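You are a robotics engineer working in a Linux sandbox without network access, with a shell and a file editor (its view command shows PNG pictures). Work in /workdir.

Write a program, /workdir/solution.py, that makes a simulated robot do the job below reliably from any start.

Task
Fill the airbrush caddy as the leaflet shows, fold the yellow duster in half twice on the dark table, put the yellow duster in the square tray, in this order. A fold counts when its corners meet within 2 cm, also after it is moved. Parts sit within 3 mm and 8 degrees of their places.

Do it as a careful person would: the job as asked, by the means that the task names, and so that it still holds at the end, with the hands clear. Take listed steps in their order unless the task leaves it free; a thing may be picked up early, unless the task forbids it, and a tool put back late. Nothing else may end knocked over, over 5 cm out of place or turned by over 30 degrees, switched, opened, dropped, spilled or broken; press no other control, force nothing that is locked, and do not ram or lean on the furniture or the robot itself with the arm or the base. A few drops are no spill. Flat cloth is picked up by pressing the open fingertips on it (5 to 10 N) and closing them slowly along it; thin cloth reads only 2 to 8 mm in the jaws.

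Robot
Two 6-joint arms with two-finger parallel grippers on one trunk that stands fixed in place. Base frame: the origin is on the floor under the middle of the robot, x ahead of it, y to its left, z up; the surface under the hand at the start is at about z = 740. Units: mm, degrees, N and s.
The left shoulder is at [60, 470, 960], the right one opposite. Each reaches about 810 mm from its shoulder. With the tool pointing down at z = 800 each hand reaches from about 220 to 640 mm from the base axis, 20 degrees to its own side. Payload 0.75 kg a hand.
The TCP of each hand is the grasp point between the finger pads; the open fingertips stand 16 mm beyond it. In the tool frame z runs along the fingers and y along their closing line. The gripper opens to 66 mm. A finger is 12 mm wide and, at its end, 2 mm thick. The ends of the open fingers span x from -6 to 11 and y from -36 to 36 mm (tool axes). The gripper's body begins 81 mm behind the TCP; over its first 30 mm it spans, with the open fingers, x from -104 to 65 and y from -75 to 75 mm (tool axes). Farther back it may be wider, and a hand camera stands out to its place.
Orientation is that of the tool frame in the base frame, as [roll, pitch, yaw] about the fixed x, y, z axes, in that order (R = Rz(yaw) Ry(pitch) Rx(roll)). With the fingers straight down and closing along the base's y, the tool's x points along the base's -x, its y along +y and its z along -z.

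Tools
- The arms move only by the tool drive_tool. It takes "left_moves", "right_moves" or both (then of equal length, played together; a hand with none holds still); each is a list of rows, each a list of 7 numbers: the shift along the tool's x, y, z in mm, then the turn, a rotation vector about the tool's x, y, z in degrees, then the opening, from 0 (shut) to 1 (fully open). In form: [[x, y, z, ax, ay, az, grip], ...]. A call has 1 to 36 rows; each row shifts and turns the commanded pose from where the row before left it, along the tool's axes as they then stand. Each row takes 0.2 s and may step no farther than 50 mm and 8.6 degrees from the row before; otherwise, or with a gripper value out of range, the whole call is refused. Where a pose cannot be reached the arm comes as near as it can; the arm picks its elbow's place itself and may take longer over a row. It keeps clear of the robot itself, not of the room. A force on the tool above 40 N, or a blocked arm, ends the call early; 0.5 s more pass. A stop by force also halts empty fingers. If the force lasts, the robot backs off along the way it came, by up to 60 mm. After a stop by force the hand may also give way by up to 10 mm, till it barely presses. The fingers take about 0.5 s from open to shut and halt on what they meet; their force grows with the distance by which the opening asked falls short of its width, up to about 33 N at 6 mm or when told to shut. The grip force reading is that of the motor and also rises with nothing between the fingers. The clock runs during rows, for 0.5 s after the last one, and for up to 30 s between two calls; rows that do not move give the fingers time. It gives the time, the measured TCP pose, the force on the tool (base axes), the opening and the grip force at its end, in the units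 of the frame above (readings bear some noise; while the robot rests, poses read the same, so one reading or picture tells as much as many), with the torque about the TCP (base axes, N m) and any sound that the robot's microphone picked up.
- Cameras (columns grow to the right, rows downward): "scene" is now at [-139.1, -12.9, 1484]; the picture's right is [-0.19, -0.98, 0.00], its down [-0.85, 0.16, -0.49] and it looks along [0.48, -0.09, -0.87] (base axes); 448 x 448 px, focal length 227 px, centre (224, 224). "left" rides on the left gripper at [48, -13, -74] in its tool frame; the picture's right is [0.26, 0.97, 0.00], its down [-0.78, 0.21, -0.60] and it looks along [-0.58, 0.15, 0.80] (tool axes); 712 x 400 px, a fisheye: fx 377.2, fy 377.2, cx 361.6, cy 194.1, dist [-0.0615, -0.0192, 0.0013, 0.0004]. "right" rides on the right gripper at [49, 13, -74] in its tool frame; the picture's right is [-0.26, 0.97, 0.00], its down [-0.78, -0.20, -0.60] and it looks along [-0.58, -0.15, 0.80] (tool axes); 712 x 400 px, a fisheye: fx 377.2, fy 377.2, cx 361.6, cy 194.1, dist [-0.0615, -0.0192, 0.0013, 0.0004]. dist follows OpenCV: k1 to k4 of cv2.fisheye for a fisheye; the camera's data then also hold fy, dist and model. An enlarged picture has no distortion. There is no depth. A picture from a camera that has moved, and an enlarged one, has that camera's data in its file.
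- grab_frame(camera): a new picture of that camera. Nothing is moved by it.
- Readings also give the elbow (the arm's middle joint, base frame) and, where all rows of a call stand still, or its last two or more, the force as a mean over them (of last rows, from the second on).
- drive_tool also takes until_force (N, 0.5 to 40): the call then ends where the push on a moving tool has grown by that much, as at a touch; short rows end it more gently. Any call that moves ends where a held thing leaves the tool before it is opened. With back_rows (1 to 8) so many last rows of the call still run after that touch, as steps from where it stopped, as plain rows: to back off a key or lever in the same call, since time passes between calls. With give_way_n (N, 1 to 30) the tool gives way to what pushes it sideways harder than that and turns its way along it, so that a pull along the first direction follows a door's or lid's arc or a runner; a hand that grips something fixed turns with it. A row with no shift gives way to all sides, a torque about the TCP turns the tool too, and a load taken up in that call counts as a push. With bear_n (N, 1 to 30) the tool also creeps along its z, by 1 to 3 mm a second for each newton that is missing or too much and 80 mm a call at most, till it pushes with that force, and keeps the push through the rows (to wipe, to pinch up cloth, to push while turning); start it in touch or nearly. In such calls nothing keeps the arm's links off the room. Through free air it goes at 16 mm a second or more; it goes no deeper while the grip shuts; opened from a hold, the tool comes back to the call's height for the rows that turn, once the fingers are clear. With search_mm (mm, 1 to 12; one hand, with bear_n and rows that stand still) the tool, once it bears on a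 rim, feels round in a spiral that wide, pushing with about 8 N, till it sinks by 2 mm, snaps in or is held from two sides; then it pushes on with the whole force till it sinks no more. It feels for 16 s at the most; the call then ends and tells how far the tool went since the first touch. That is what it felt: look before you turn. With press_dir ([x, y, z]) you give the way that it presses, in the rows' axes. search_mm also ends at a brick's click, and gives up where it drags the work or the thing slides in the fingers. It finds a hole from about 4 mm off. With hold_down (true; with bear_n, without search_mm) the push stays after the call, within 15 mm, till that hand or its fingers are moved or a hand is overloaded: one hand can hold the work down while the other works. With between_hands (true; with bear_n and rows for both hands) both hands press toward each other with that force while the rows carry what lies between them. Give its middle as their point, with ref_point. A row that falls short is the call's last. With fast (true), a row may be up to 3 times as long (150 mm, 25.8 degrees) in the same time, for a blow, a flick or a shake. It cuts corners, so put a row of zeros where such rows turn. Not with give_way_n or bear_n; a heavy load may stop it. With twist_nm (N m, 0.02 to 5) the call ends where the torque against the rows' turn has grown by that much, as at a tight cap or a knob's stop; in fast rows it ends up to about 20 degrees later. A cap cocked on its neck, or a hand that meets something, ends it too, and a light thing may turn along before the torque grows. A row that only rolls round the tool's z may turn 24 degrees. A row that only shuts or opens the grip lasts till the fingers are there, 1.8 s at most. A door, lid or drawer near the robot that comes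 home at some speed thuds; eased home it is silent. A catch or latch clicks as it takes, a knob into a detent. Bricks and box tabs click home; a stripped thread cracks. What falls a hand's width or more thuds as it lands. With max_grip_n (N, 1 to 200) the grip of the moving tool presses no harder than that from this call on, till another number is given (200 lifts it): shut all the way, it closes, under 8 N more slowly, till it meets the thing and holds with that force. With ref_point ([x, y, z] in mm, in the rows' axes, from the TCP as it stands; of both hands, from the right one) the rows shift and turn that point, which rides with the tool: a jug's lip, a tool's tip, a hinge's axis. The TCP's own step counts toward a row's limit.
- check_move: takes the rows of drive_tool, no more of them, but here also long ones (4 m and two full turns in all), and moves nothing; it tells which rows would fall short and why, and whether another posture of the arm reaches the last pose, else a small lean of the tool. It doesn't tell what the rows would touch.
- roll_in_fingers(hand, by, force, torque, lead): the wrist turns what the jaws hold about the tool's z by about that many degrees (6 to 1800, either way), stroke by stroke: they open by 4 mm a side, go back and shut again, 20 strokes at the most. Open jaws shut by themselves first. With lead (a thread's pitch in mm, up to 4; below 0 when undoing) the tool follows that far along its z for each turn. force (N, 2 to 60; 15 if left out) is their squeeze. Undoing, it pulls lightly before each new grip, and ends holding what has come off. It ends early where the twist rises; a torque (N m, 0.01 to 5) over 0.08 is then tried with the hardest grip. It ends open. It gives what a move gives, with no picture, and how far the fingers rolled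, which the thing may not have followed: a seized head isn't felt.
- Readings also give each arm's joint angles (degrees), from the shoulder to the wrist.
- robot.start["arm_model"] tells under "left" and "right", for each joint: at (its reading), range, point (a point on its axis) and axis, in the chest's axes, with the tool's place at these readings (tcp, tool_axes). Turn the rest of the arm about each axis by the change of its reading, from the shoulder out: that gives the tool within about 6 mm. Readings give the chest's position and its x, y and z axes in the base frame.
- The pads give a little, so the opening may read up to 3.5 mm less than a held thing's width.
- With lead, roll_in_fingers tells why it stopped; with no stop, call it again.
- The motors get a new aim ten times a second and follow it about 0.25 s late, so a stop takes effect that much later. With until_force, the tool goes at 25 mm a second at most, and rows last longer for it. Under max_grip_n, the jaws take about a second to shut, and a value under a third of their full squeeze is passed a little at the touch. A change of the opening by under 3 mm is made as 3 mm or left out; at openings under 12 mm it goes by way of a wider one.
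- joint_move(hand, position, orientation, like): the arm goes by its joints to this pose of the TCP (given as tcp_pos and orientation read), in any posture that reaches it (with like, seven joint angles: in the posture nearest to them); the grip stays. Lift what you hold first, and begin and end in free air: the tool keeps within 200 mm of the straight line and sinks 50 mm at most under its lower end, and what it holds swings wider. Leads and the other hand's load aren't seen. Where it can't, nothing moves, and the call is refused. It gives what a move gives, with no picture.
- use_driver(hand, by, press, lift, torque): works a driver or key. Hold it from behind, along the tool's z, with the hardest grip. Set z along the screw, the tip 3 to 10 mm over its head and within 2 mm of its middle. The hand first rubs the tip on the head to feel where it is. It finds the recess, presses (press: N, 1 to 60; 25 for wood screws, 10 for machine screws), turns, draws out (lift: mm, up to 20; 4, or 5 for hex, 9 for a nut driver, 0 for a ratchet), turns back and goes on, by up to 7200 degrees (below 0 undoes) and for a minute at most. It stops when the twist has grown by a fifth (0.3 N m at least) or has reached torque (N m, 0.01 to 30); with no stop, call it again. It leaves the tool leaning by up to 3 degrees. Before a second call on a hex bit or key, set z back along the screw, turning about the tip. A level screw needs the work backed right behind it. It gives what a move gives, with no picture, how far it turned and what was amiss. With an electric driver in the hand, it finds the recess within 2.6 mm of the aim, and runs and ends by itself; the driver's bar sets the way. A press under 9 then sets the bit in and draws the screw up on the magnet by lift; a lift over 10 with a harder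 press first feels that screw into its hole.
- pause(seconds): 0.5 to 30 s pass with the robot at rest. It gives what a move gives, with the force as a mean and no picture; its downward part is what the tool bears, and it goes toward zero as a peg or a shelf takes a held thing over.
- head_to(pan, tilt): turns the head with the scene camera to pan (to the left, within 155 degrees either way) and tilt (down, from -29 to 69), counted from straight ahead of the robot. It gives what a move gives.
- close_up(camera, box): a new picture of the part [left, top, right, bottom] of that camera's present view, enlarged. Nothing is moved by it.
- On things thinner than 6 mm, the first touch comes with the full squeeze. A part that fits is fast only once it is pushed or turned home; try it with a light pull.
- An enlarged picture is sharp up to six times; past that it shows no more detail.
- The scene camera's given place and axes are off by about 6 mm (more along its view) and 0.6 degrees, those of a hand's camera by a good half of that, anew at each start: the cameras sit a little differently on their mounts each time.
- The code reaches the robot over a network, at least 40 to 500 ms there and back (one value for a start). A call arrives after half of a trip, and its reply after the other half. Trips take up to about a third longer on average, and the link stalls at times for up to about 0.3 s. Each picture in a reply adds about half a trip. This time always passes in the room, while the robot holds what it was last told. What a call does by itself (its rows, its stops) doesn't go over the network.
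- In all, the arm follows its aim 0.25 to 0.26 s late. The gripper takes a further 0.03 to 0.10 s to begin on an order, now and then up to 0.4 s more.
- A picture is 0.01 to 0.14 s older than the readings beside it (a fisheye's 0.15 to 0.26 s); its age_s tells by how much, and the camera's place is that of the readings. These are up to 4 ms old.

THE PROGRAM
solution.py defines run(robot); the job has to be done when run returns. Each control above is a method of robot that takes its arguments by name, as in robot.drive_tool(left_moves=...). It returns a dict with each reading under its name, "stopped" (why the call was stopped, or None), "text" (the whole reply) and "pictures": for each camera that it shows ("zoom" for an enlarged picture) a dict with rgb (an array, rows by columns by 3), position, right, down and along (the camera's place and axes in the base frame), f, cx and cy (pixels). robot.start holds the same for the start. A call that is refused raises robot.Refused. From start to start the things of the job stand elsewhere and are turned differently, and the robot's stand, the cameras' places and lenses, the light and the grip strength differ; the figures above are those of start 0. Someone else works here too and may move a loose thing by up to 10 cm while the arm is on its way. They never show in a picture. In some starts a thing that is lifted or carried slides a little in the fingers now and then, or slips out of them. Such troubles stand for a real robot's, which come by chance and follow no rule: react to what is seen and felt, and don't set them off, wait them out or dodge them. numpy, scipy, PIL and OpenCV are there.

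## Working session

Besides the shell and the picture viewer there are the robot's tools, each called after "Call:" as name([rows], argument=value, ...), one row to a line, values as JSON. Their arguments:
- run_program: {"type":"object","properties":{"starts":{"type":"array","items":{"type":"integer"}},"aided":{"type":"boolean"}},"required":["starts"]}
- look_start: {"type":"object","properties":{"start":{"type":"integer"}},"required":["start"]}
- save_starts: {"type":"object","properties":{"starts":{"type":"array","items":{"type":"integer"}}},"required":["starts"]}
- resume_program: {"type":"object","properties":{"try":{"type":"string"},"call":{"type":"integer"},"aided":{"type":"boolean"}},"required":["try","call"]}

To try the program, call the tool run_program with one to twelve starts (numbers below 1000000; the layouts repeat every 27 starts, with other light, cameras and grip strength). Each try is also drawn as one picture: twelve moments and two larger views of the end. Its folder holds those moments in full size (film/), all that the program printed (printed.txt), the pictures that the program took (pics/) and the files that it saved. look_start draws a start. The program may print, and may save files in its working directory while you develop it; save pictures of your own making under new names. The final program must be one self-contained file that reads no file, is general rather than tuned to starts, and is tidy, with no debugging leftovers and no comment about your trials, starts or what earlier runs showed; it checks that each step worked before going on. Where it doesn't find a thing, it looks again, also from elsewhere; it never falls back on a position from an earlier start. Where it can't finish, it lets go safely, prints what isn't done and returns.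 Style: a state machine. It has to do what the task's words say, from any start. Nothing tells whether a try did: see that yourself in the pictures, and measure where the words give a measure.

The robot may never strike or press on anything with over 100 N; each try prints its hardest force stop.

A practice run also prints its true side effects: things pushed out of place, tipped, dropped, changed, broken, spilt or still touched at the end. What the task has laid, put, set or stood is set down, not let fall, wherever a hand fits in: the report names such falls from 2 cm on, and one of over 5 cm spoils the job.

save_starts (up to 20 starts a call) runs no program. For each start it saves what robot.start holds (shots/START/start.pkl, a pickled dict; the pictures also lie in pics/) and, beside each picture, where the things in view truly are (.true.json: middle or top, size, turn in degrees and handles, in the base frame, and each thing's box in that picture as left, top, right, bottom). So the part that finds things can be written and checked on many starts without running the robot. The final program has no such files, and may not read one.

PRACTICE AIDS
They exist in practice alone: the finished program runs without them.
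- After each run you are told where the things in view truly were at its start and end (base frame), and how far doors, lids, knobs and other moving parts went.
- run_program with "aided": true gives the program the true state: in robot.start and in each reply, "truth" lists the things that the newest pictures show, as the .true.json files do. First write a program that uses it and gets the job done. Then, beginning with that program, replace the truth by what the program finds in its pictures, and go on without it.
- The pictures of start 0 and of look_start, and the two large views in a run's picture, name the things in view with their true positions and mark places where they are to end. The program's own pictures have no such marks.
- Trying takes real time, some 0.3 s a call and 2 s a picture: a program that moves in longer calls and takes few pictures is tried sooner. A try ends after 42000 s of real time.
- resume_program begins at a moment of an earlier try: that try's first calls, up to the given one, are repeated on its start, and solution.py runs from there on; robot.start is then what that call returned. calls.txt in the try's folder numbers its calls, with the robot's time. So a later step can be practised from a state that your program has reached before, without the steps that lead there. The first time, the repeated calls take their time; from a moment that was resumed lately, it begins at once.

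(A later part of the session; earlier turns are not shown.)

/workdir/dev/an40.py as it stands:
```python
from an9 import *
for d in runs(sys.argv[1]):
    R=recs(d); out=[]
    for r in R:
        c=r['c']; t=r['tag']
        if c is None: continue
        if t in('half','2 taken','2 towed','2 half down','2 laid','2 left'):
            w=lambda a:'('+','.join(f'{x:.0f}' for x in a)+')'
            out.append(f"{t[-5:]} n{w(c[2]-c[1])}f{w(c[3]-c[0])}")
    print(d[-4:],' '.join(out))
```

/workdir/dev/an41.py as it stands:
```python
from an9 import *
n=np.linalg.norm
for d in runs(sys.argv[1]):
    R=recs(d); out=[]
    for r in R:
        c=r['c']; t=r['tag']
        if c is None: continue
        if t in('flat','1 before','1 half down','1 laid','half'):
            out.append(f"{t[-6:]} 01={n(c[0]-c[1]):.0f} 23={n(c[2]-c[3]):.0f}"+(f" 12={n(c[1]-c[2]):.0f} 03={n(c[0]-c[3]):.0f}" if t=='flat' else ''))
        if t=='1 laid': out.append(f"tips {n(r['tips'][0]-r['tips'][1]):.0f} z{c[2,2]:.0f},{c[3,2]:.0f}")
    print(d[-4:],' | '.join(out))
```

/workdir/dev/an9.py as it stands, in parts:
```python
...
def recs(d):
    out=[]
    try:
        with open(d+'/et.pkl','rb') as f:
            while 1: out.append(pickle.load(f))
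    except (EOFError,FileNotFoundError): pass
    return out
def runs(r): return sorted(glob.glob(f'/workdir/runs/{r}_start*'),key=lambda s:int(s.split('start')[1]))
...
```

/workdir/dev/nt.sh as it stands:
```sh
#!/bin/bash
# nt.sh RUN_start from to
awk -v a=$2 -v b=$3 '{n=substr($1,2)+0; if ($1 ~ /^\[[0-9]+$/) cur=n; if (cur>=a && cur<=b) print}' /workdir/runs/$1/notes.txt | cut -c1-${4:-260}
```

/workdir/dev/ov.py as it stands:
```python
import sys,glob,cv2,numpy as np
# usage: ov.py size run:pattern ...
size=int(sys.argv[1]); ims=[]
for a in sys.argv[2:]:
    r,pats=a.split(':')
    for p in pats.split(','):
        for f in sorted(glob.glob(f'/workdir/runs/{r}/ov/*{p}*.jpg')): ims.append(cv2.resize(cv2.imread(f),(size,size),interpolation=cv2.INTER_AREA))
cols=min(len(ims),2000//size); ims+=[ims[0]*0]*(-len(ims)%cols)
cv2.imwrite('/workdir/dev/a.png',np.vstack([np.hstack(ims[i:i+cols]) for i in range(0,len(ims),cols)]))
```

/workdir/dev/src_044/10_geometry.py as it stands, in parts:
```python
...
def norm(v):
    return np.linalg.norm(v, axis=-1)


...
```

```bash
cd /workdir/dev; grep -H -o "VARIANT.*" ../runs/045*/notes.txt | sed 's/.*start//; s/.notes.txt:VARIANT//'; grep TROUBLE ../runs/045*/notes.txt | cut -c1-150; python an20.py 045 ""; sed -i "s/'1 laid','half')/'1 laid','1 left','half')/" an41.py; python an41.py 045 | cut -c1-4,60-; sed -i "s/if t in('half',/if t in('1 left','half',/" an40.py; python an40.py 045
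```

```text
6808 {'f1': 'A', 'st': 'hang'}
6831 {'f1': 'B', 'st': 'high'}
6859 {'f1': 'C', 'st': 'hang'}
6891 {'f1': 'A', 'st': 'high'}
6914 {'f1': 'B', 'st': 'hang'}
6944 {'f1': 'C', 'st': 'high'}
6984 {'f1': 'A', 'st': 'hang'}
7002 {'f1': 'B', 'st': 'high'}
7028 {'f1': 'C', 'st': 'hang'}
7068 {'f1': 'A', 'st': 'high'}
7096 {'f1': 'B', 'st': 'hang'}
7111 {'f1': 'C', 'st': 'high'}
../runs/045_start6944/notes.txt:[47 123s] TROUBLE fill the fingers do not get round the small colour cup
../runs/045_start7096/notes.txt:[62 200s] TROUBLE fill the fingers do not get round the large colour cup
== 6808
    half n(-1,8) f(1,17) | e(-9,62) | L (7,11)(4,23)(10,10) ALL 24 | Q (7,11)(4,21)(7,1) ALL 22 | tip(62,57) j3.4 | S (-11,21)(-10,-12)(-10,-16) ALL 38
== 6831
    half n(5,5) f(-7,10) | e(0,58) | L (15,3)(2,-3)(5,0) ALL 15 | Q (14,3)(1,-4)(2,-1) ALL 15 | tip(98,50) j3.2 | S (14,3)(1,-5)(2,1) ALL 15
== 6859
    half n(10,12) f(2,24) | e(1,58) | L (11,7)(9,-2)(15,5) ALL 16 | Q (11,7)(10,-4)(17,-2) ALL 18 | tip(90,74) j3.6 | S (-6,31)(6,5)(8,12) ALL 32
== 6891
    half n(0,6) f(0,19) | e(-13,59) | L (4,11)(11,25)(8,10) ALL 27 | Q (4,12)(13,25)(7,11) ALL 28 | tip(89,70) j4.8 | S (-2,13)(11,23)(6,12) ALL 26
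== 6914
    half n(5,2) f(-2,8) | e(2,55) | L (9,9)(3,-6)(9,-2) ALL 16 | Q (8,10)(4,-8)(10,-5) ALL 18 | tip(87,60) j3.4 | S (9,11)(-8,21)(-16,10) ALL 27
== 6944
    half n(8,14) f(-3,21) | e(2,55) | L (13,4)(-2,3)(2,10) ALL 15 | Q (13,4)(-3,-2)(1,5) ALL 17 | tip(102,63) j3.5 | S (13,6)(-1,-1)(3,6) ALL 16
== 6984
    half n(-3,3) f(-3,11) | e(-13,60) | L (8,7)(2,-2)(5,2) ALL 11 | Q (9,6)(0,5)(4,-4) ALL 22 | tip(90,62) j3.0 | S (16,18)(-10,10)(-9,8) ALL 28
== 7002
    half n(3,5) f(-5,9) | e(0,57) | L (10,9)(7,0)(14,4) ALL 15 | Q (10,9)(8,-3)(16,-1) ALL 16 | tip(102,63) j3.0 | S (6,10)(15,-3)(21,2) ALL 21
== 7028
    half n(6,16) f(-4,21) | e(0,59) | L (14,6)(-2,2)(4,11) ALL 16 | Q (13,6)(-2,-3)(1,7) ALL 18 | tip(98,62) j3.5 | S (15,16)(-2,2)(1,6) ALL 22
== 7068
    half n(1,7) f(2,18) | e(-11,57) | L (6,12)(5,9)(12,6) ALL 16 | Q (5,11)(5,3)(16,-1) ALL 17 | tip(91,52) j3.7 | S (-6,29)(4,-1)(7,2) ALL 32
== 7096
    half n(10,4) f(3,16) | e(2,58) | L (11,4)(-1,5)(2,7) ALL 12 | Q (12,4)(-1,3)(2,3) ALL 13 | tip(101,47) j3.1 | S (10,19)(-3,-0)(-1,1) ALL 23
== 7111
    half n(8,13) f(0,22) | e(2,60) | L (13,3)(1,2)(4,11) ALL 13 | Q (14,3)(1,1)(8,1) ALL 14 | tip(87,70) j3.2 | S (13,7)(4,-1)(6,2) ALL 15
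68080 | f down 01=260 23=236 | 1 laid 01=260 23=241 | tips 171 z767,771 | 1 left 01=260 23=249 | half 01=248 23=250
68311 | f down 01=260 23=239 | 1 laid 01=261 23=238 | tips 173 z761,771 | 1 left 01=260 23=244 | half 01=258 23=246
68590 | f down 01=261 23=250 | 1 laid 01=260 23=257 | tips 209 z765,768 | 1 left 01=260 23=252 | half 01=260 23=252
68911 | f down 01=260 23=237 | 1 laid 01=260 23=238 | tips 172 z762,775 | 1 left 01=260 23=247 | half 01=248 23=248
69140 | f down 01=260 23=236 | 1 laid 01=260 23=243 | tips 175 z767,775 | 1 left 01=260 23=246 | half 01=260 23=253
69440 | f down 01=260 23=250 | 1 laid 01=260 23=251 | tips 208 z761,771 | 1 left 01=261 23=250 | half 01=261 23=250
69841 | f down 01=260 23=235 | 1 laid 01=261 23=243 | tips 171 z762,770 | 1 left 01=261 23=247 | half 01=248 23=248
70021 | f down 01=260 23=234 | 1 laid 01=260 23=246 | tips 173 z767,777 | 1 left 01=260 23=247 | half 01=259 23=251
70280 | f down 01=260 23=250 | 1 laid 01=260 23=251 | tips 202 z763,765 | 1 left 01=260 23=250 | half 01=260 23=250
70681 | f down 01=260 23=237 | 1 laid 01=261 23=243 | tips 173 z768,768 | 1 left 01=260 23=250 | half 01=245 23=246
70960 | f down 01=260 23=238 | 1 laid 01=260 23=242 | tips 173 z766,770 | 1 left 01=260 23=248 | half 01=257 23=250
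71110 | f down 01=261 23=251 | 1 laid 01=260 23=255 | tips 205 z764,771 | 1 left 01=261 23=253 | half 01=261 23=253
6808  left n(7,8,2)f(-4,14,2) half n(-1,8,2)f(1,17,1) taken n(29,-23,23)f(2,17,1) towed n(22,-26,24)f(6,11,-1)  down n(27,-21,21)f(5,11,-1)  laid n(23,-24,20)f(7,11,-1)  left n(6,-13,-1)f(7,11,0)
6831  left n(8,8,2)f(-8,11,2) half n(5,5,2)f(-7,10,2) taken n(3,5,4)f(-7,9,2) towed n(2,4,4)f(14,4,0)  down n(2,5,4)f(15,4,0)  laid n(3,6,4)f(15,3,0)  left n(3,3,2)f(15,3,0)
6859  left n(10,12,2)f(2,24,2) half n(10,12,2)f(2,24,2) taken n(12,-8,21)f(2,25,2) towed n(14,-9,25)f(12,7,-1)  down n(16,-9,16)f(12,7,-1)  laid n(8,-4,15)f(12,6,-1)  left n(6,7,2)f(11,7,-1)
6891  left n(10,3,2)f(-3,15,2) half n(0,6,2)f(0,19,1) taken n(-5,-4,42)f(1,19,2) towed n(-3,-1,41)f(3,12,-1)  down n(-1,-3,42)f(3,12,-1)  laid n(-2,-5,41)f(4,11,-1)  left n(-3,-15,19)f(4,11,-1)
6914  left n(7,5,2)f(-7,8,2) half n(5,2,2)f(-2,8,2) taken n(11,-4,21)f(-2,8,2) towed n(8,-4,20)f(8,9,-1)  down n(6,0,14)f(8,9,-1)  laid n(9,-6,19)f(9,9,-2)  left n(6,4,2)f(9,9,-1)
6944  left n(8,14,3)f(-3,21,3) half n(8,14,3)f(-3,21,3) taken n(4,4,8)f(-2,22,3) towed n(2,4,6)f(12,5,-2)  down n(2,6,6)f(13,5,-1)  laid n(4,5,6)f(13,5,-1)  left n(4,7,5)f(13,4,0)
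6984  left n(7,9,2)f(-7,11,3) half n(-3,3,0)f(-3,11,2) taken n(6,3,3)f(-2,12,2) towed n(5,2,4)f(6,7,-1)  down n(5,2,4)f(6,8,-1)  laid n(5,2,3)f(8,7,-1)  left n(3,4,2)f(8,7,-1)
7002  left n(5,7,2)f(-8,10,3) half n(3,5,2)f(-5,9,2) taken n(10,-4,21)f(-6,9,2) towed n(5,-1,18)f(9,9,-1)  down n(2,2,14)f(9,9,-1)  laid n(7,-4,18)f(10,8,-1)  left n(7,4,2)f(10,9,-1)
7028  left n(6,16,2)f(-4,21,3) half n(6,16,2)f(-4,21,3) taken n(5,5,4)f(-3,22,3) towed n(1,4,8)f(13,6,-1)  down n(-1,6,9)f(13,6,-1)  laid n(5,5,6)f(14,6,-1)  left n(6,9,4)f(14,6,0)
7068  left n(9,7,2)f(-1,16,2) half n(1,7,2)f(2,18,1) taken n(8,6,7)f(2,19,2) towed n(6,5,8)f(4,13,-2)  down n(6,6,9)f(5,13,-2)  laid n(12,3,7)f(6,12,-2)  left n(7,-3,7)f(6,12,-1)
7096  left n(12,5,2)f(0,17,3) half n(10,4,2)f(3,16,1) taken n(2,3,5)f(3,16,1) towed n(1,3,4)f(12,4,0)  down n(1,3,6)f(12,4,0)  laid n(1,3,6)f(11,4,-1)  left n(3,2,2)f(11,4,0)
7111  left n(8,13,2)f(0,22,2) half n(8,13,2)f(0,22,2) taken n(6,3,7)f(1,21,2) towed n(4,2,6)f(13,4,-2)  down n(4,3,5)f(13,4,-2)  laid n(6,3,6)f(13,4,-1)  left n(3,9,4)f(13,3,0)
```

```bash
cd /workdir/dev; grep -h stroked ../runs/045_start6808/notes.txt ../runs/045_start6891/notes.txt ../runs/045_start6914/notes.txt| cut -c1-200; python ov.py 490 045_start6944:2_corner,quarter 045_start7111:2_corner,quarter 045_start6808:half,2_laid 045_start6984:half,stowed
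```

```text
[168 433s] stroked [-13.77  -0.23   0.06   6.6   -4.3    6.8 ] [ 17.06   3.04  -2.57 -13.2   -3.1    9.5 ]
[154 328s] stroked [-18.19  -4.31   3.43   6.6   -5.2    5.3 ] [ 18.35   7.32  -0.65 -14.4   -2.6   13.4 ]
[140 341s] stroked [ 10.5   -0.09  -0.32 -10.1   -5.3   12.9 ]
[146 354s] stroked [-11.08  -2.22  -0.42   4.2    3.2    0.3 ]
```

View /workdir/dev/a.png

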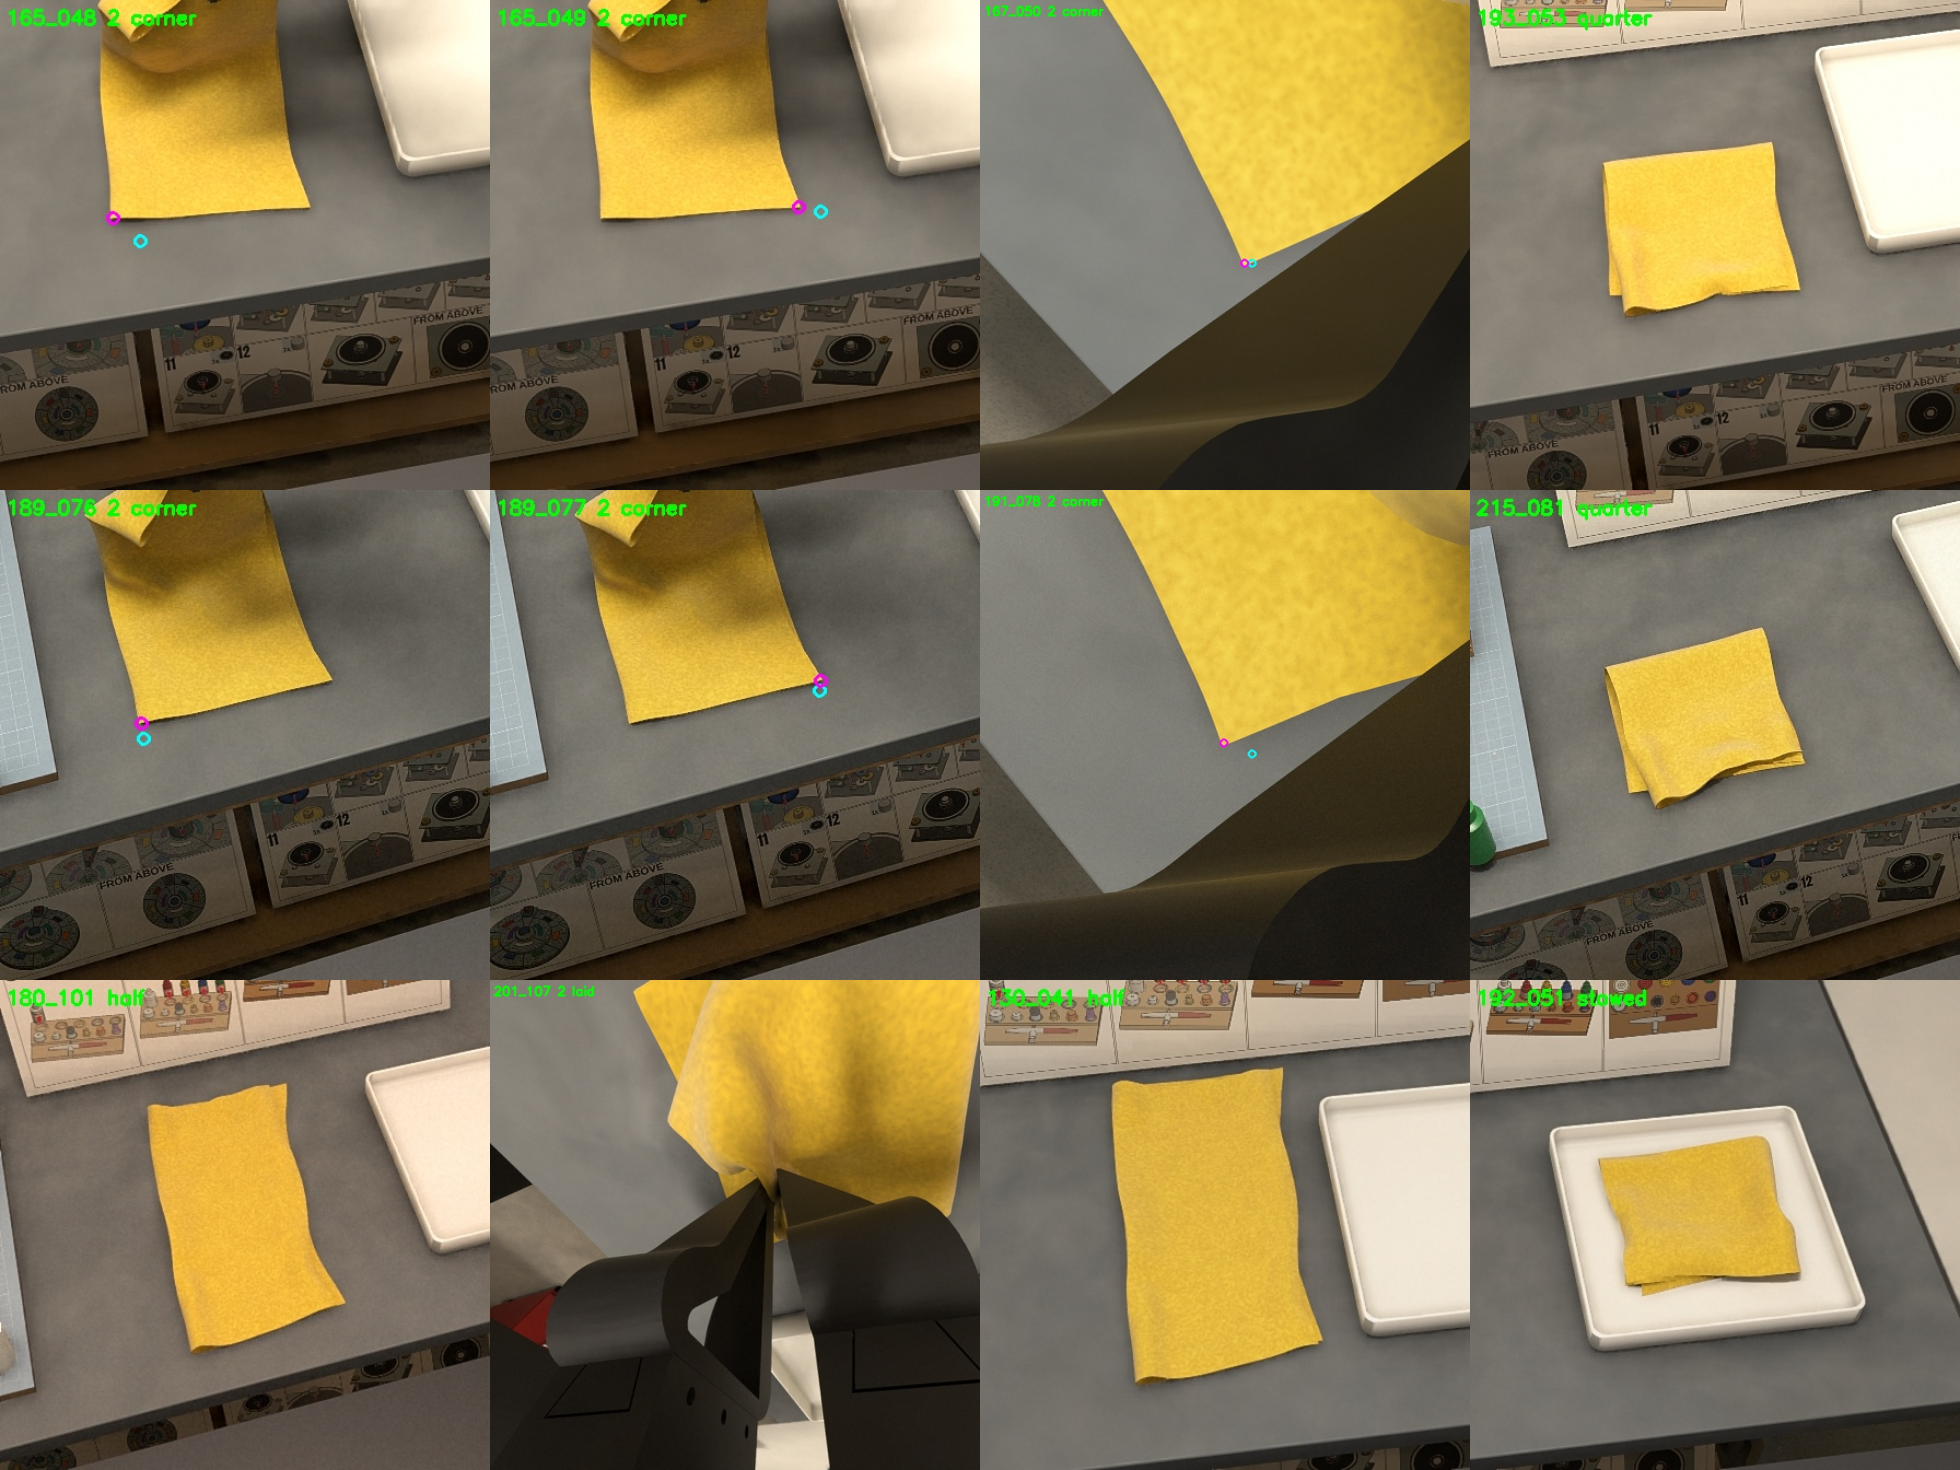

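```bash
cd /workdir/dev; cat rect.py; python rect.py quarter 044 2.2
```

```text
# usage: rect.py tag RUN[,RUN] : the head's glance that was dumped under a tag, seen from above, with a 20 mm grid and the true corners
from an9 import *
import cv2,json,os
tag=sys.argv[1]; ims=[]; S=float(sys.argv[3]) if len(sys.argv)>3 else 2.0; H=100
for pat in sys.argv[2].split(','):
  for d in (runs(pat) if '_' not in pat else ['/workdir/runs/'+pat]):
    fs=sorted(glob.glob(d+f'/ov/*c_{tag}.jpg')); R=[r for r in recs(d) if r['tag']==tag and r['c'] is not None]
    if not fs or not R: continue
    ref=cv2.resize(cv2.imread(fs[-1]),(48,48),interpolation=cv2.INTER_AREA).astype(float); best=None
    for p in sorted(glob.glob(d+'/pics/*_zoom.png'))[-130:]:
        im=cv2.imread(p,cv2.IMREAD_REDUCED_COLOR_8); e=np.abs(cv2.resize(im,(48,48),interpolation=cv2.INTER_AREA)-ref)[6:].mean()
        if best is None or e<best[0]: best=(e,p)
    im=cv2.imread(best[1]); J=json.load(open(best[1][:-3]+'json')); c=R[-1]['c']
    Rm=np.array([J['right'],J['down'],J['along']]); g=np.arange(-H*S,H*S)/S
    def warp(m):
        W=np.dstack([m[0]-g[:,None]+0*g,m[1]-g[None]+0*g[:,None],np.full((len(g),)*2,744.)]); L=(W-J['position'])@Rm.T
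        return cv2.remap(im,np.float32(L[...,0]/L[...,2]*J['f']+J['cx']),np.float32(L[...,1]/L[...,2]*J['f']+J['cy']),cv2.INTER_CUBIC)
    m=c.mean(0)[:2]+((62,60) if tag=='quarter' else (0,0))
    for _ in range(3):
        o=warp(m).astype(float); k=np.argwhere((o[...,2]-o[...,0]>70)&(o[...,1]-o[...,0]>50)); m=m-(k.mean(0)/S-H)
    o=warp(m)
    for t in range(0,int(2*H*S),int(20*S)): o[t]=o[t]*0.75; o[:,t]=o[:,t]*0.75
    cv2.putText(o,f"{d[-4:]} {np.linalg.norm(c[:,None]-c,axis=-1).max():.0f}",(4,18),0,0.6,(0,255,0),2); ims.append(o)
cols=min(len(ims),int(2000//(2*H*S))); ims+=[ims[0]*0]*(-len(ims)%cols)
cv2.imwrite('/workdir/dev/a.png',np.vstack([np.hstack(ims[i:i+cols]) for i in range(0,len(ims),cols)]))
```

View /workdir/dev/a.png

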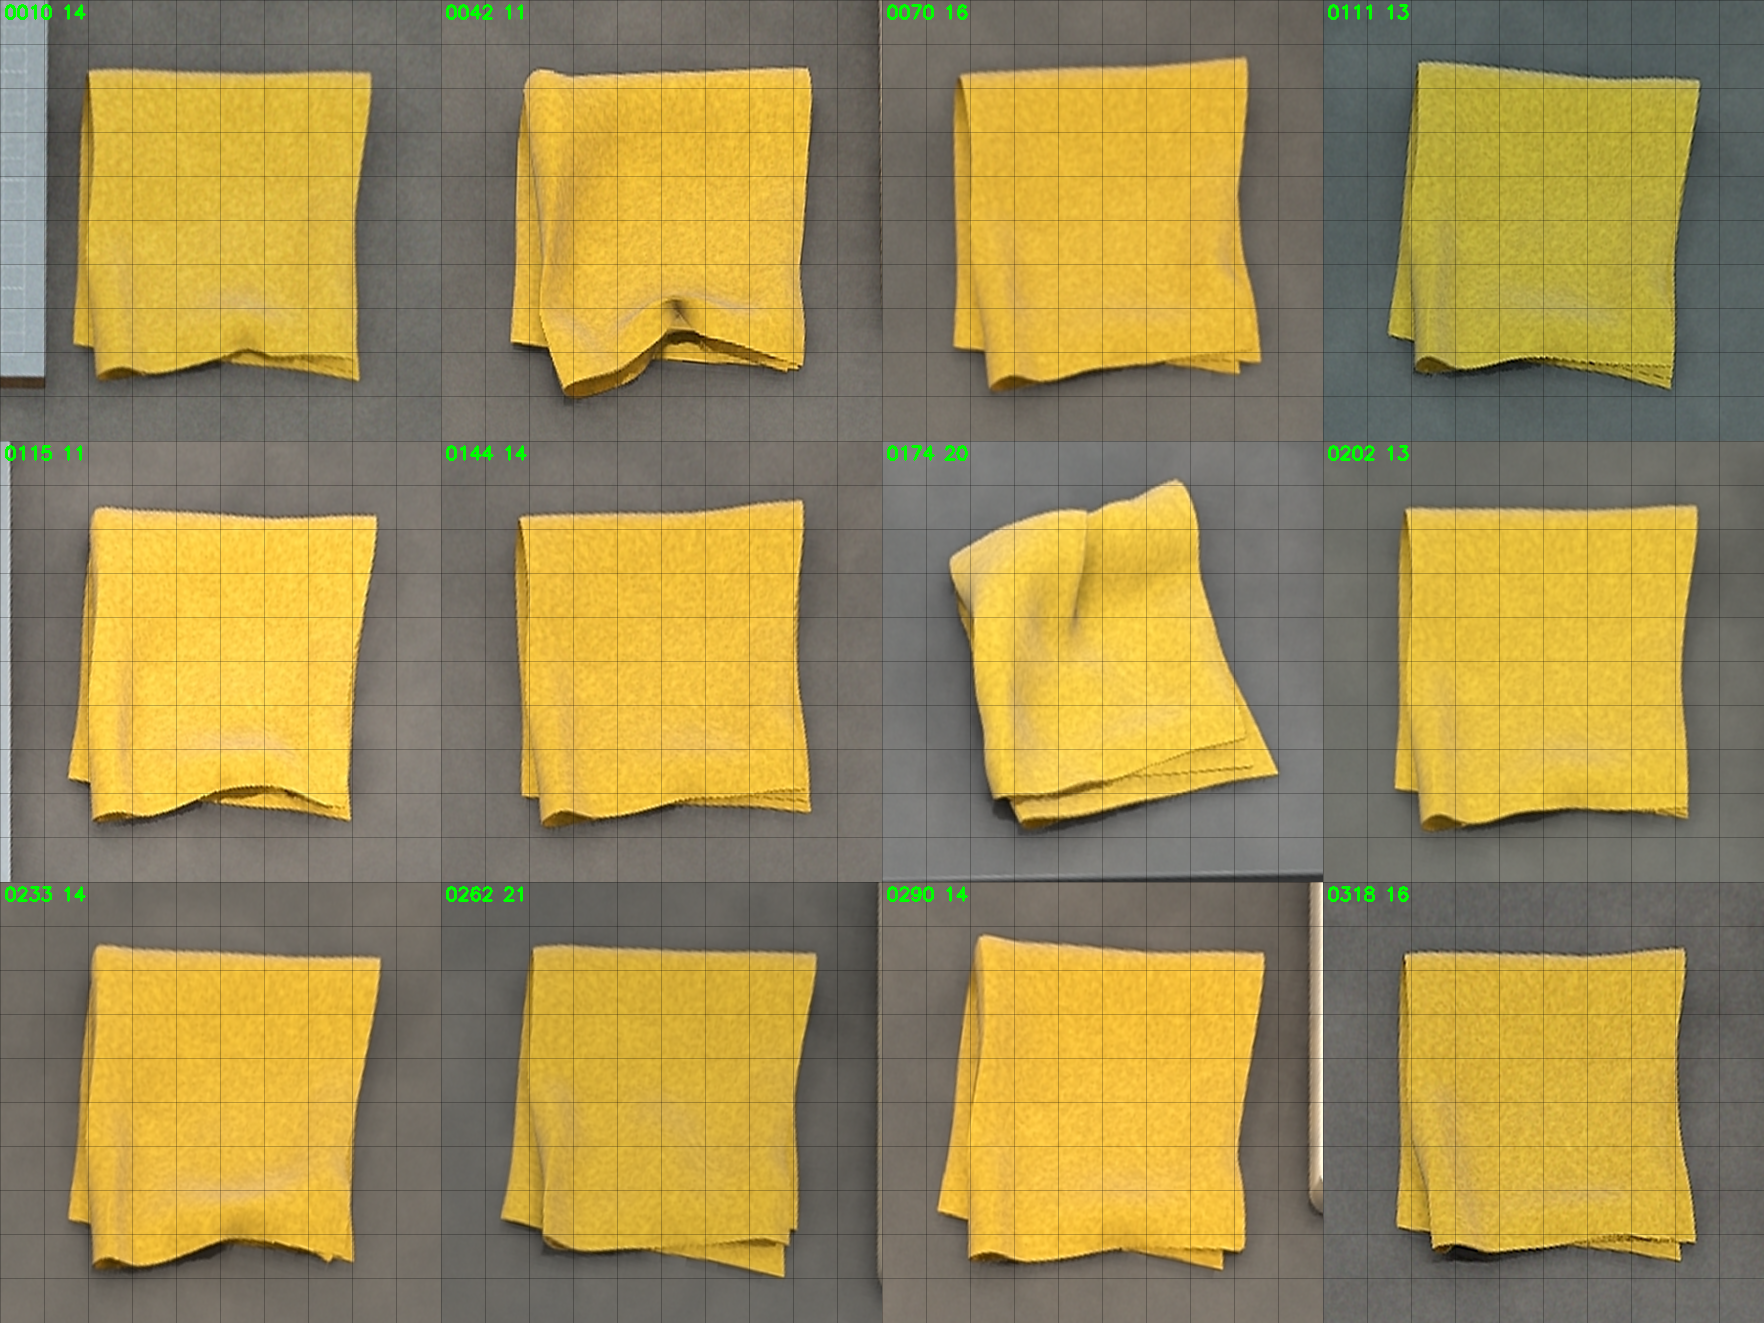

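```bash
cd /workdir/dev; ls ../runs | cut -c1-3 | uniq -c | tr '\n' ' '; python - <<'EOF'
from an9 import *
import numpy as np
for run in ['%03d'%k for k in range(24,46)]:
    out=[]
    for d in runs(run):
        try: R=recs(d)
        except Exception: continue
        e=None;h=None
        for r in R:
            c=r['c']
            if c is None: continue
            if r['tag']=='half': h=c
            if r['tag']=='2 before' and r['extra'] and 'edges' in r['extra']: e=(np.array(r['extra']['edges'])-c[1])[:,1].round().astype(int).tolist()
            if r['tag']=='quarter':
                out.append(f"{e}:{(c[3]-c[0])[0]:.0f},{(c[3]-c[0])[1]:.0f}/{(c[1]-c[0])[0]:.0f}/{(c[2]-c[0])[0]:.0f}"); break
    if out: print(run,' '.join(out))
EOF
```

```text
      1 003       1 004       4 005       3 006       1 007       3 008       1 009       2 010       1 011       1 012       1 013       1 014       6 015       9 016      12 017      12 018      12 019      12 020      12 021       1 022      12 023       2 024       2 025      12 026      12 027      12 028      12 029      12 030      12 031       1 032       1 033       1 034       1 035      12 036      12 037      12 038      12 039      12 040      12 041      12 042      12 043      12 044      12 045 026 [-18, -112]:-4,0/1/14 [-17, -94]:-4,-32/-15/11 [-14, -111]:-17,15/-28/-11 [-14, -94]:-5,-39/-7/16 [-10, -93]:-9,-48/-6/5 [-22, -97]:-7,9/-18/-10
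028 [115, 15]:31,-3/28/26 [113, 15]:16,31/48/48 [91, 5]:30,-5/44/40 [113, 13]:14,4/54/58
029 [93, 1]:47,-40/2/-1 [98, 17]:14,-8/-8/-4 [96, 3]:38,-56/-11/-20 [85, 0]:32,-56/66/9 [102, 9]:21,-14/-3/5 [77, -18]:40,-42/75/17
031 [60]:-22,-16/-1/31 [63]:20,-2/-16/-14 [67]:-11,-2/-17/5 [68]:-9,4/-25/-6 [62]:-7,-2/13/29
034 [68]:34,25/1/13
035 [59]:12,7/-14/1
036 [67]:7,5/-2/3 [63]:20,-24/30/30 [58]:13,-16/9/16 [66]:16,-9/-4/-5 [70]:8,7/-2/3 [65]:14,-16/-5/-3 [65]:3,9/-7/5 [59]:10,-11/2/7 [55]:-11,17/-7/10 [67]:17,4/33/8 [69]:36,-25/22/3 [74]:21,0/26/13
037 [60]:-1,13/-3/12 [56]:13,-21/26/27 [63]:3,9/-6/3 [61]:14,-20/18/17 [63]:13,-20/16/15 [61]:11,-15/14/21 [69]:15,-17/-2/-1 [67]:12,7/47/11 [60]:12,-17/16/19 [64]:10,3/4/5 [61]:13,-21/30/27 [66]:10,3/7/8
038 [59]:7,7/0/8 [56]:14,-21/25/20 [58]:3,10/22/16 [61]:9,3/5/5 [58]:12,10/7/7 [58]:10,4/7/9 [49]:13,4/3/12 [49]:15,-20/22/16 [49]:4,9/2/6 [52]:16,0/-1/9 [53]:10,18/3/4 [53]:15,8/-4/-2
039 [58]:13,4/6/14 [59]:12,-3/6/4 [56]:4,8/2/8 [58]:14,1/10/7 [55]:10,2/6/9 [58]:11,2/13/12 [64]:12,3/2/4 [61]:13,3/6/11 [60]:13,2/5/7 [59]:10,5/10/12 [63]:6,7/1/10 [62]:14,0/11/11
040 [58]:13,3/1/3 [59]:16,-20/13/12 [57]:13,2/9/9 [61]:12,4/4/9 [62]:12,3/-3/-2 [58]:13,3/1/5 [74]:14,2/15/22 [58]:18,-21/25/18 [58]:13,3/3/7 [57]:12,4/0/2 [56]:15,1/32/12 [62]:13,4/0/3
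041 [60]:12,3/4/9 [53]:13,2/15/10 [64]:13,2/1/6 [60]:15,2/-1/6 [60]:13,6/0/3 [59]:17,0/6/1 [56]:14,6/2/6 [58]:13,4/-6/-7 [58]:14,2/10/8 [58]:13,3/8/8 [56]:14,2/4/3 [58]:19,-17/1/-6
042 [69]:11,4/12/19 [65]:27,-2/8/6 [66]:10,4/14/15 [68]:14,3/10/12 [69]:13,4/10/13 [67]:25,-7/13/8 [67]:5,11/12/25 [65]:11,7/12/17 [66]:15,4/13/9 [60]:10,6/13/15 [67]:12,4/20/20 [70]:12,4/11/16
043 [61]:13,2/5/7 [55]:12,4/2/7 [56]:14,1/3/4 [58]:13,2/3/7 [57]:13,3/9/11 [59]:12,2/8/7 [57]:12,5/1/7 [59]:13,4/4/3 [61]:13,3/4/8 [59]:11,2/10/11 [59]:16,1/9/5 [57]:9,7/7/11
044 [62]:13,5/2/6 [59]:9,3/-2/1 [60]:15,2/5/9 [62]:13,3/3/8 [57]:11,1/2/4 [58]:13,4/4/8 [56]:9,14/4/12 [59]:12,4/0/2 [64]:11,3/-1/1 [59]:20,-1/20/13 [61]:13,1/9/7 [59]:16,3/7/7
045 [62]:7,11/4/7 [58]:14,3/1/2 [58]:11,7/10/17 [59]:4,12/13/7 [55]:8,10/4/10 [55]:13,4/-3/1 [60]:9,6/0/4 [57]:10,9/8/16 [59]:13,6/-2/1 [57]:5,11/5/16 [58]:12,4/-1/2 [60]:14,3/1/8
```

```bash
cd /workdir/runs; for d in 045_start7068 045_start6984 045_start7096 035* 034* 033*; do echo $d $(grep -i -o "wall.*" $d/notes.txt | tr '\n' ' ' | cut -c1-300); done; grep -n "def wall" -A4 ../dev/drv/util.py; ./../dev/nt.sh 045_start7068 0 400 2>/dev/null | grep -E "STATE" | tr '\n' ' '
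```

```text
045_start7068 WALL start 21:42:36 WALL flat 21:54:48 WALL half 22:06:30 WALL quarter 22:14:22 WALL stowed 22:19:26 WALL end 22:19:28
045_start6984 WALL start 21:42:37 WALL flat 21:54:49 WALL half 22:04:57 WALL quarter 22:11:36 WALL stowed 22:16:33 WALL end 22:16:35
045_start7096 WALL start 21:42:37 WALL flat 22:06:14 WALL half 22:14:48 WALL quarter 22:20:54 WALL stowed 22:24:21 WALL end 22:24:23
035_start4071 WALL start 10:49:08 WALL quarter 10:53:26 WALL end 10:53:28
034_start4230 WALL start 10:43:39 WALL quarter 10:48:00 WALL end 10:48:02
033_start4071 WALL start 10:42:18
23:def wall(tag): note('WALL', tag, time.strftime('%H:%M:%S'))
24-def clear_duster(robot):
25-    wall('start'); job = Job(robot); job.survey(); d = job.world.duster
26-    hull = cv2.convexHull(np.float32(d.outline[:, :2]))
27-    on = [n for n, p in job.world.parts.items() if cv2.pointPolygonTest(hull, tuple(map(float, p.middle[:2])), True) > -38]
[0 0s] STATE survey [9 6s] STATE fill [35 121s] STATE recheck [35 121s] STATE fill [35 121s] STATE <lambda> [35 121s] STATE see_duster [44 129s] STATE fold_once [100 290s] STATE see_duster [110 301s] STATE fold_again [140 394s] STATE see_duster [149 400s] STATE stow [163 455s] STATE see_duster [172 459s] STATE finish 
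```

```bash
cd /workdir/dev; cat > an44.py <<'EOF'
from an9 import *
# fold 2: seen corner, goal and tips against the truth
for pat in sys.argv[1].split(','):
  for d in runs(pat):
    R=[r for r in recs(d) if r['c'] is not None]; g=lambda t:[r for r in R if r['tag']==t]
    if not g('2 laid') or not g('quarter'): continue
    b,t,h,l,q=g('2 before')[-1],g('2 towed')[-1],g('2 half down')[-1],g('2 laid')[-1],g('quarter')[0]; e=l['extra']; c=l['c']
    w=lambda a:'('+','.join(f'{x:3.0f}' for x in a)+')'
    print(d[-4:],'seen-c0',w((e['corners'][0]-c[0])[:2]),'tip-goal',w(l['tips'][1]-e['goals'][0]),'tip-c0',w(l['tips'][1]-c[0]),'towed |tip-c0|',f"{np.linalg.norm(t['tips'][1]-t['c'][0]):.0f} |tip-c1| {np.linalg.norm(t['tips'][1]-t['c'][1]):.0f},{np.linalg.norm(l['tips'][1]-c[1]):.0f} j{l['jaws'][1]}",'c1-tip',w(c[1]-l['tips'][1]),'c0 moved',w((q['c'][0]-c[0])[:2]),'Q',w((q['c'][1]-q['c'][0])[:2]),w((q['c'][2]-q['c'][0])[:2]))
EOF
python an44.py 043,044,045
```

```text
1705 seen-c0 (  1,  5) tip-goal ( -1, -1, -1) tip-c0 ( 44, 55, 22) towed |tip-c0| 212 |tip-c1| 53,51 j3.6 c1-tip (-29,-42,  1) c0 moved ( -2, -8) Q (  5,  4) (  7,  8)
1710 seen-c0 (  3,  0) tip-goal ( -3, -2, -3) tip-c0 ( 43, 51, 19) towed |tip-c0| 212 |tip-c1| 52,52 j3.0 c1-tip (-19,-48, -1) c0 moved ( -2, -2) Q (  2,  3) (  7, -3)
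1739 seen-c0 (  4,  2) tip-goal (  1,  1,  0) tip-c0 ( 49, 54, 23) towed |tip-c0| 207 |tip-c1| 55,54 j2.9 c1-tip (-23,-48,  3) c0 moved ( -1, -4) Q (  3, 10) (  4,  3)
1744 seen-c0 (  3,  3) tip-goal ( -0,  0,  0) tip-c0 ( 46, 56, 23) towed |tip-c0| 209 |tip-c1| 52,51 j3.2 c1-tip (-23,-46, -4) c0 moved ( -2, -4) Q (  3, 10) (  7,  2)
1773 seen-c0 (  4,  1) tip-goal (  1,  0,  2) tip-c0 ( 48, 54, 25) towed |tip-c0| 206 |tip-c1| 53,52 j2.9 c1-tip (-25,-45, -6) c0 moved ( -1, -4) Q (  9,  3) ( 11,  2)
1774 seen-c0 (  4,  3) tip-goal (  0,  0,  1) tip-c0 ( 49, 54, 24) towed |tip-c0| 210 |tip-c1| 52,51 j3.2 c1-tip (-32,-39, -3) c0 moved ( -1, -2) Q (  8,  6) (  7,  6)
1802 seen-c0 (  3,  3) tip-goal ( -0, -1, -1) tip-c0 ( 47, 53, 21) towed |tip-c0| 209 |tip-c1| 51,51 j3.0 c1-tip (-22,-45, -6) c0 moved ( -1, -1) Q (  1,  7) (  7,  0)
1806 seen-c0 (  2,  3) tip-goal (  0, -1,  0) tip-c0 ( 46, 55, 23) towed |tip-c0| 210 |tip-c1| 53,53 j2.8 c1-tip (-17,-51, -5) c0 moved ( -2, -1) Q (  4,  2) (  3,  1)
1810 seen-c0 (  3,  5) tip-goal (  0,  1,  0) tip-c0 ( 47, 58, 23) towed |tip-c0| 214 |tip-c1| 55,54 j3.0 c1-tip (-32,-44, -3) c0 moved (  0, -1) Q (  4,  5) (  8,  0)
1835 seen-c0 (  2,  2) tip-goal ( -0,  0,  1) tip-c0 ( 46, 55, 22) towed |tip-c0| 212 |tip-c1| 52,51 j3.4 c1-tip (-32,-39, -5) c0 moved ( -1, -4) Q ( 10,  1) ( 11, -1)
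1843 seen-c0 (  4,  4) tip-goal (  1,  0,  1) tip-c0 ( 48, 56, 24) towed |tip-c0| 213 |tip-c1| 55,54 j6.9 c1-tip (-27,-47, -1) c0 moved ( -2,  1) Q (  9,  4) (  5, 18)
1858 seen-c0 (  8, -1) tip-goal (  0, -0,  1) tip-c0 ( 50, 52, 23) towed |tip-c0| 212 |tip-c1| 49,51 j2.9 c1-tip (-26,-44,  2) c0 moved ( -1, -2) Q (  7, -5) ( 11, -5)
0010 seen-c0 (  4,  6) tip-goal (  0,  0,  1) tip-c0 ( 46, 57, 24) towed |tip-c0| 215 |tip-c1| 55,54 j3.0 c1-tip (-35,-41, -4) c0 moved ( -2, -8) Q (  2,  4) (  6,  3)
0042 seen-c0 (  2,  1) tip-goal (  1, -0,  1) tip-c0 ( 41, 54, 22) towed |tip-c0| 204 |tip-c1| 50,50 j3.4 c1-tip (-33,-36, -6) c0 moved (  2,-10) Q ( -2,  5) (  1, -2)
0070 seen-c0 (  2,  0) tip-goal ( -2, -1, -2) tip-c0 ( 41, 51, 21) towed |tip-c0| 209 |tip-c1| 52,52 j3.4 c1-tip (-29,-43, -1) c0 moved ( -1, -4) Q (  5,-10) (  9, -6)
0111 seen-c0 (  2,  6) tip-goal (  1, -0, -0) tip-c0 ( 44, 57, 22) towed |tip-c0| 211 |tip-c1| 58,57 j3.1 c1-tip (-26,-51, -2) c0 moved ( -2, -6) Q (  3,  0) (  8,  1)
0115 seen-c0 (  2,  2) tip-goal (  1, -0,  1) tip-c0 ( 43, 55, 22) towed |tip-c0| 212 |tip-c1| 53,50 j3.1 c1-tip (-30,-40, -1) c0 moved ( -1, -2) Q (  2,  6) (  4,  2)
0144 seen-c0 (  2,  4) tip-goal ( -0, -1,  0) tip-c0 ( 42, 56, 23) towed |tip-c0| 211 |tip-c1| 51,50 j3.1 c1-tip (-22,-45, -6) c0 moved (  1, -7) Q (  4,  1) (  8,  3)
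0174 seen-c0 (  8,  1) tip-goal (  2,  3,  3) tip-c0 ( 51, 55, 26) towed |tip-c0| 212 |tip-c1| 52,51 j4.0 c1-tip (-34,-38, -4) c0 moved (  0, -1) Q (  4,  8) ( 12,  9)
0202 seen-c0 (  2,  2) tip-goal ( -0, -0,  0) tip-c0 ( 42, 54, 23) towed |tip-c0| 209 |tip-c1| 52,54 j3.1 c1-tip (-14,-51, -6) c0 moved (  0, -6) Q (  0,  1) (  2,  1)
0233 seen-c0 (  2,  8) tip-goal (  0,  0,  1) tip-c0 ( 41, 61, 23) towed |tip-c0| 209 |tip-c1| 58,58 j2.9 c1-tip (-25,-52, -4) c0 moved (  2, -9) Q ( -1, 11) (  1,  5)
0262 seen-c0 (  3,  2) tip-goal ( -2, -1, -0) tip-c0 ( 43, 53, 23) towed |tip-c0| 220 |tip-c1| 53,55 j2.2 c1-tip (-30,-45,-10) c0 moved (  0, -9) Q ( 20, -5) ( 13, -1)
0290 seen-c0 (  9, -3) tip-goal (  1, -0,  1) tip-c0 ( 50, 49, 24) towed |tip-c0| 212 |tip-c1| 57,55 j2.9 c1-tip (-22,-51, -4) c0 moved ( -3, -9) Q (  9,-10) (  7, -8)
0318 seen-c0 (  3,  0) tip-goal (  0, -0,  0) tip-c0 ( 45, 51, 23) towed |tip-c0| 211 |tip-c1| 54,56 j2.3 c1-tip (-34,-44, -7) c0 moved ( -1, -7) Q (  7, -7) (  7,  3)
6808 seen-c0 (  3,  2) tip-goal ( -0,  0,  1) tip-c0 ( 43, 54, 23) towed |tip-c0| 205 |tip-c1| 30,35 j3.4 c1-tip (-26,-20,-12) c0 moved ( -1, -4) Q (  4, 21) (  7,  1)
6831 seen-c0 (  5, -0) tip-goal (  0,  0,  0) tip-c0 ( 44, 53, 23) towed |tip-c0| 211 |tip-c1| 57,55 j3.0 c1-tip (-12,-54, -3) c0 moved ( -2,-12) Q (  1, -4) (  2, -1)
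6859 seen-c0 (  1,  0) tip-goal (  1,  1,  1) tip-c0 ( 45, 51, 23) towed |tip-c0| 209 |tip-c1| 48,48 j3.4 c1-tip (-31,-36,-10) c0 moved ( -1, -9) Q ( 10, -4) ( 17, -2)
6891 seen-c0 (  3,  1) tip-goal ( -0,  1, -1) tip-c0 ( 41, 56, 21) towed |tip-c0| 203 |tip-c1| 32,32 j3.2 c1-tip ( -7,-30,-10) c0 moved (  1,-11) Q ( 13, 25) (  7, 11)
6914 seen-c0 (  5, -1) tip-goal ( -2, -2, -1) tip-c0 ( 46, 48, 20) towed |tip-c0| 212 |tip-c1| 52,51 j3.4 c1-tip (-35,-37, -7) c0 moved ( -1,-10) Q (  4, -8) ( 10, -5)
6944 seen-c0 (  1,  1) tip-goal ( -1,  1, -0) tip-c0 ( 42, 52, 22) towed |tip-c0| 202 |tip-c1| 51,50 j3.1 c1-tip (-30,-40,  3) c0 moved ( -3, -8) Q ( -3, -2) (  1,  5)
6984 seen-c0 (  3,  2) tip-goal ( -0,  0,  1) tip-c0 ( 43, 55, 23) towed |tip-c0| 211 |tip-c1| 59,57 j3.0 c1-tip (-27,-50,  3) c0 moved ( -1, -9) Q (  0,  5) (  4, -4)
7002 seen-c0 (  2,  1) tip-goal ( -0,  0,  1) tip-c0 ( 45, 51, 23) towed |tip-c0| 208 |tip-c1| 52,51 j3.9 c1-tip (-33,-37,-11) c0 moved ( -3, -7) Q (  8, -3) ( 16, -1)
7028 seen-c0 (  3,  3) tip-goal ( -2, -1,  2) tip-c0 ( 44, 53, 24) towed |tip-c0| 205 |tip-c1| 53,53 j3.0 c1-tip (-30,-44,  3) c0 moved ( -2, -9) Q ( -2, -3) (  1,  7)
7068 seen-c0 (  8,  0) tip-goal (  0,  1,  1) tip-c0 ( 46, 55, 22) towed |tip-c0| 206 |tip-c1| 46,46 j2.9 c1-tip (-13,-37, 25) c0 moved ( -1, -7) Q (  5,  3) ( 16, -1)
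7096 seen-c0 (  1,  4) tip-goal (  0,  1,  1) tip-c0 ( 42, 57, 23) towed |tip-c0| 209 |tip-c1| 53,53 j2.7 c1-tip ( -8,-51,-11) c0 moved ( -2, -7) Q ( -1,  3) (  2,  3)
7111 seen-c0 (  1,  3) tip-goal (  1,  2,  5) tip-c0 ( 40, 59, 26) towed |tip-c0| 206 |tip-c1| 57,56 j2.7 c1-tip (-20,-53, -4) c0 moved ( -3, -6) Q (  1,  1) (  8,  1)
```

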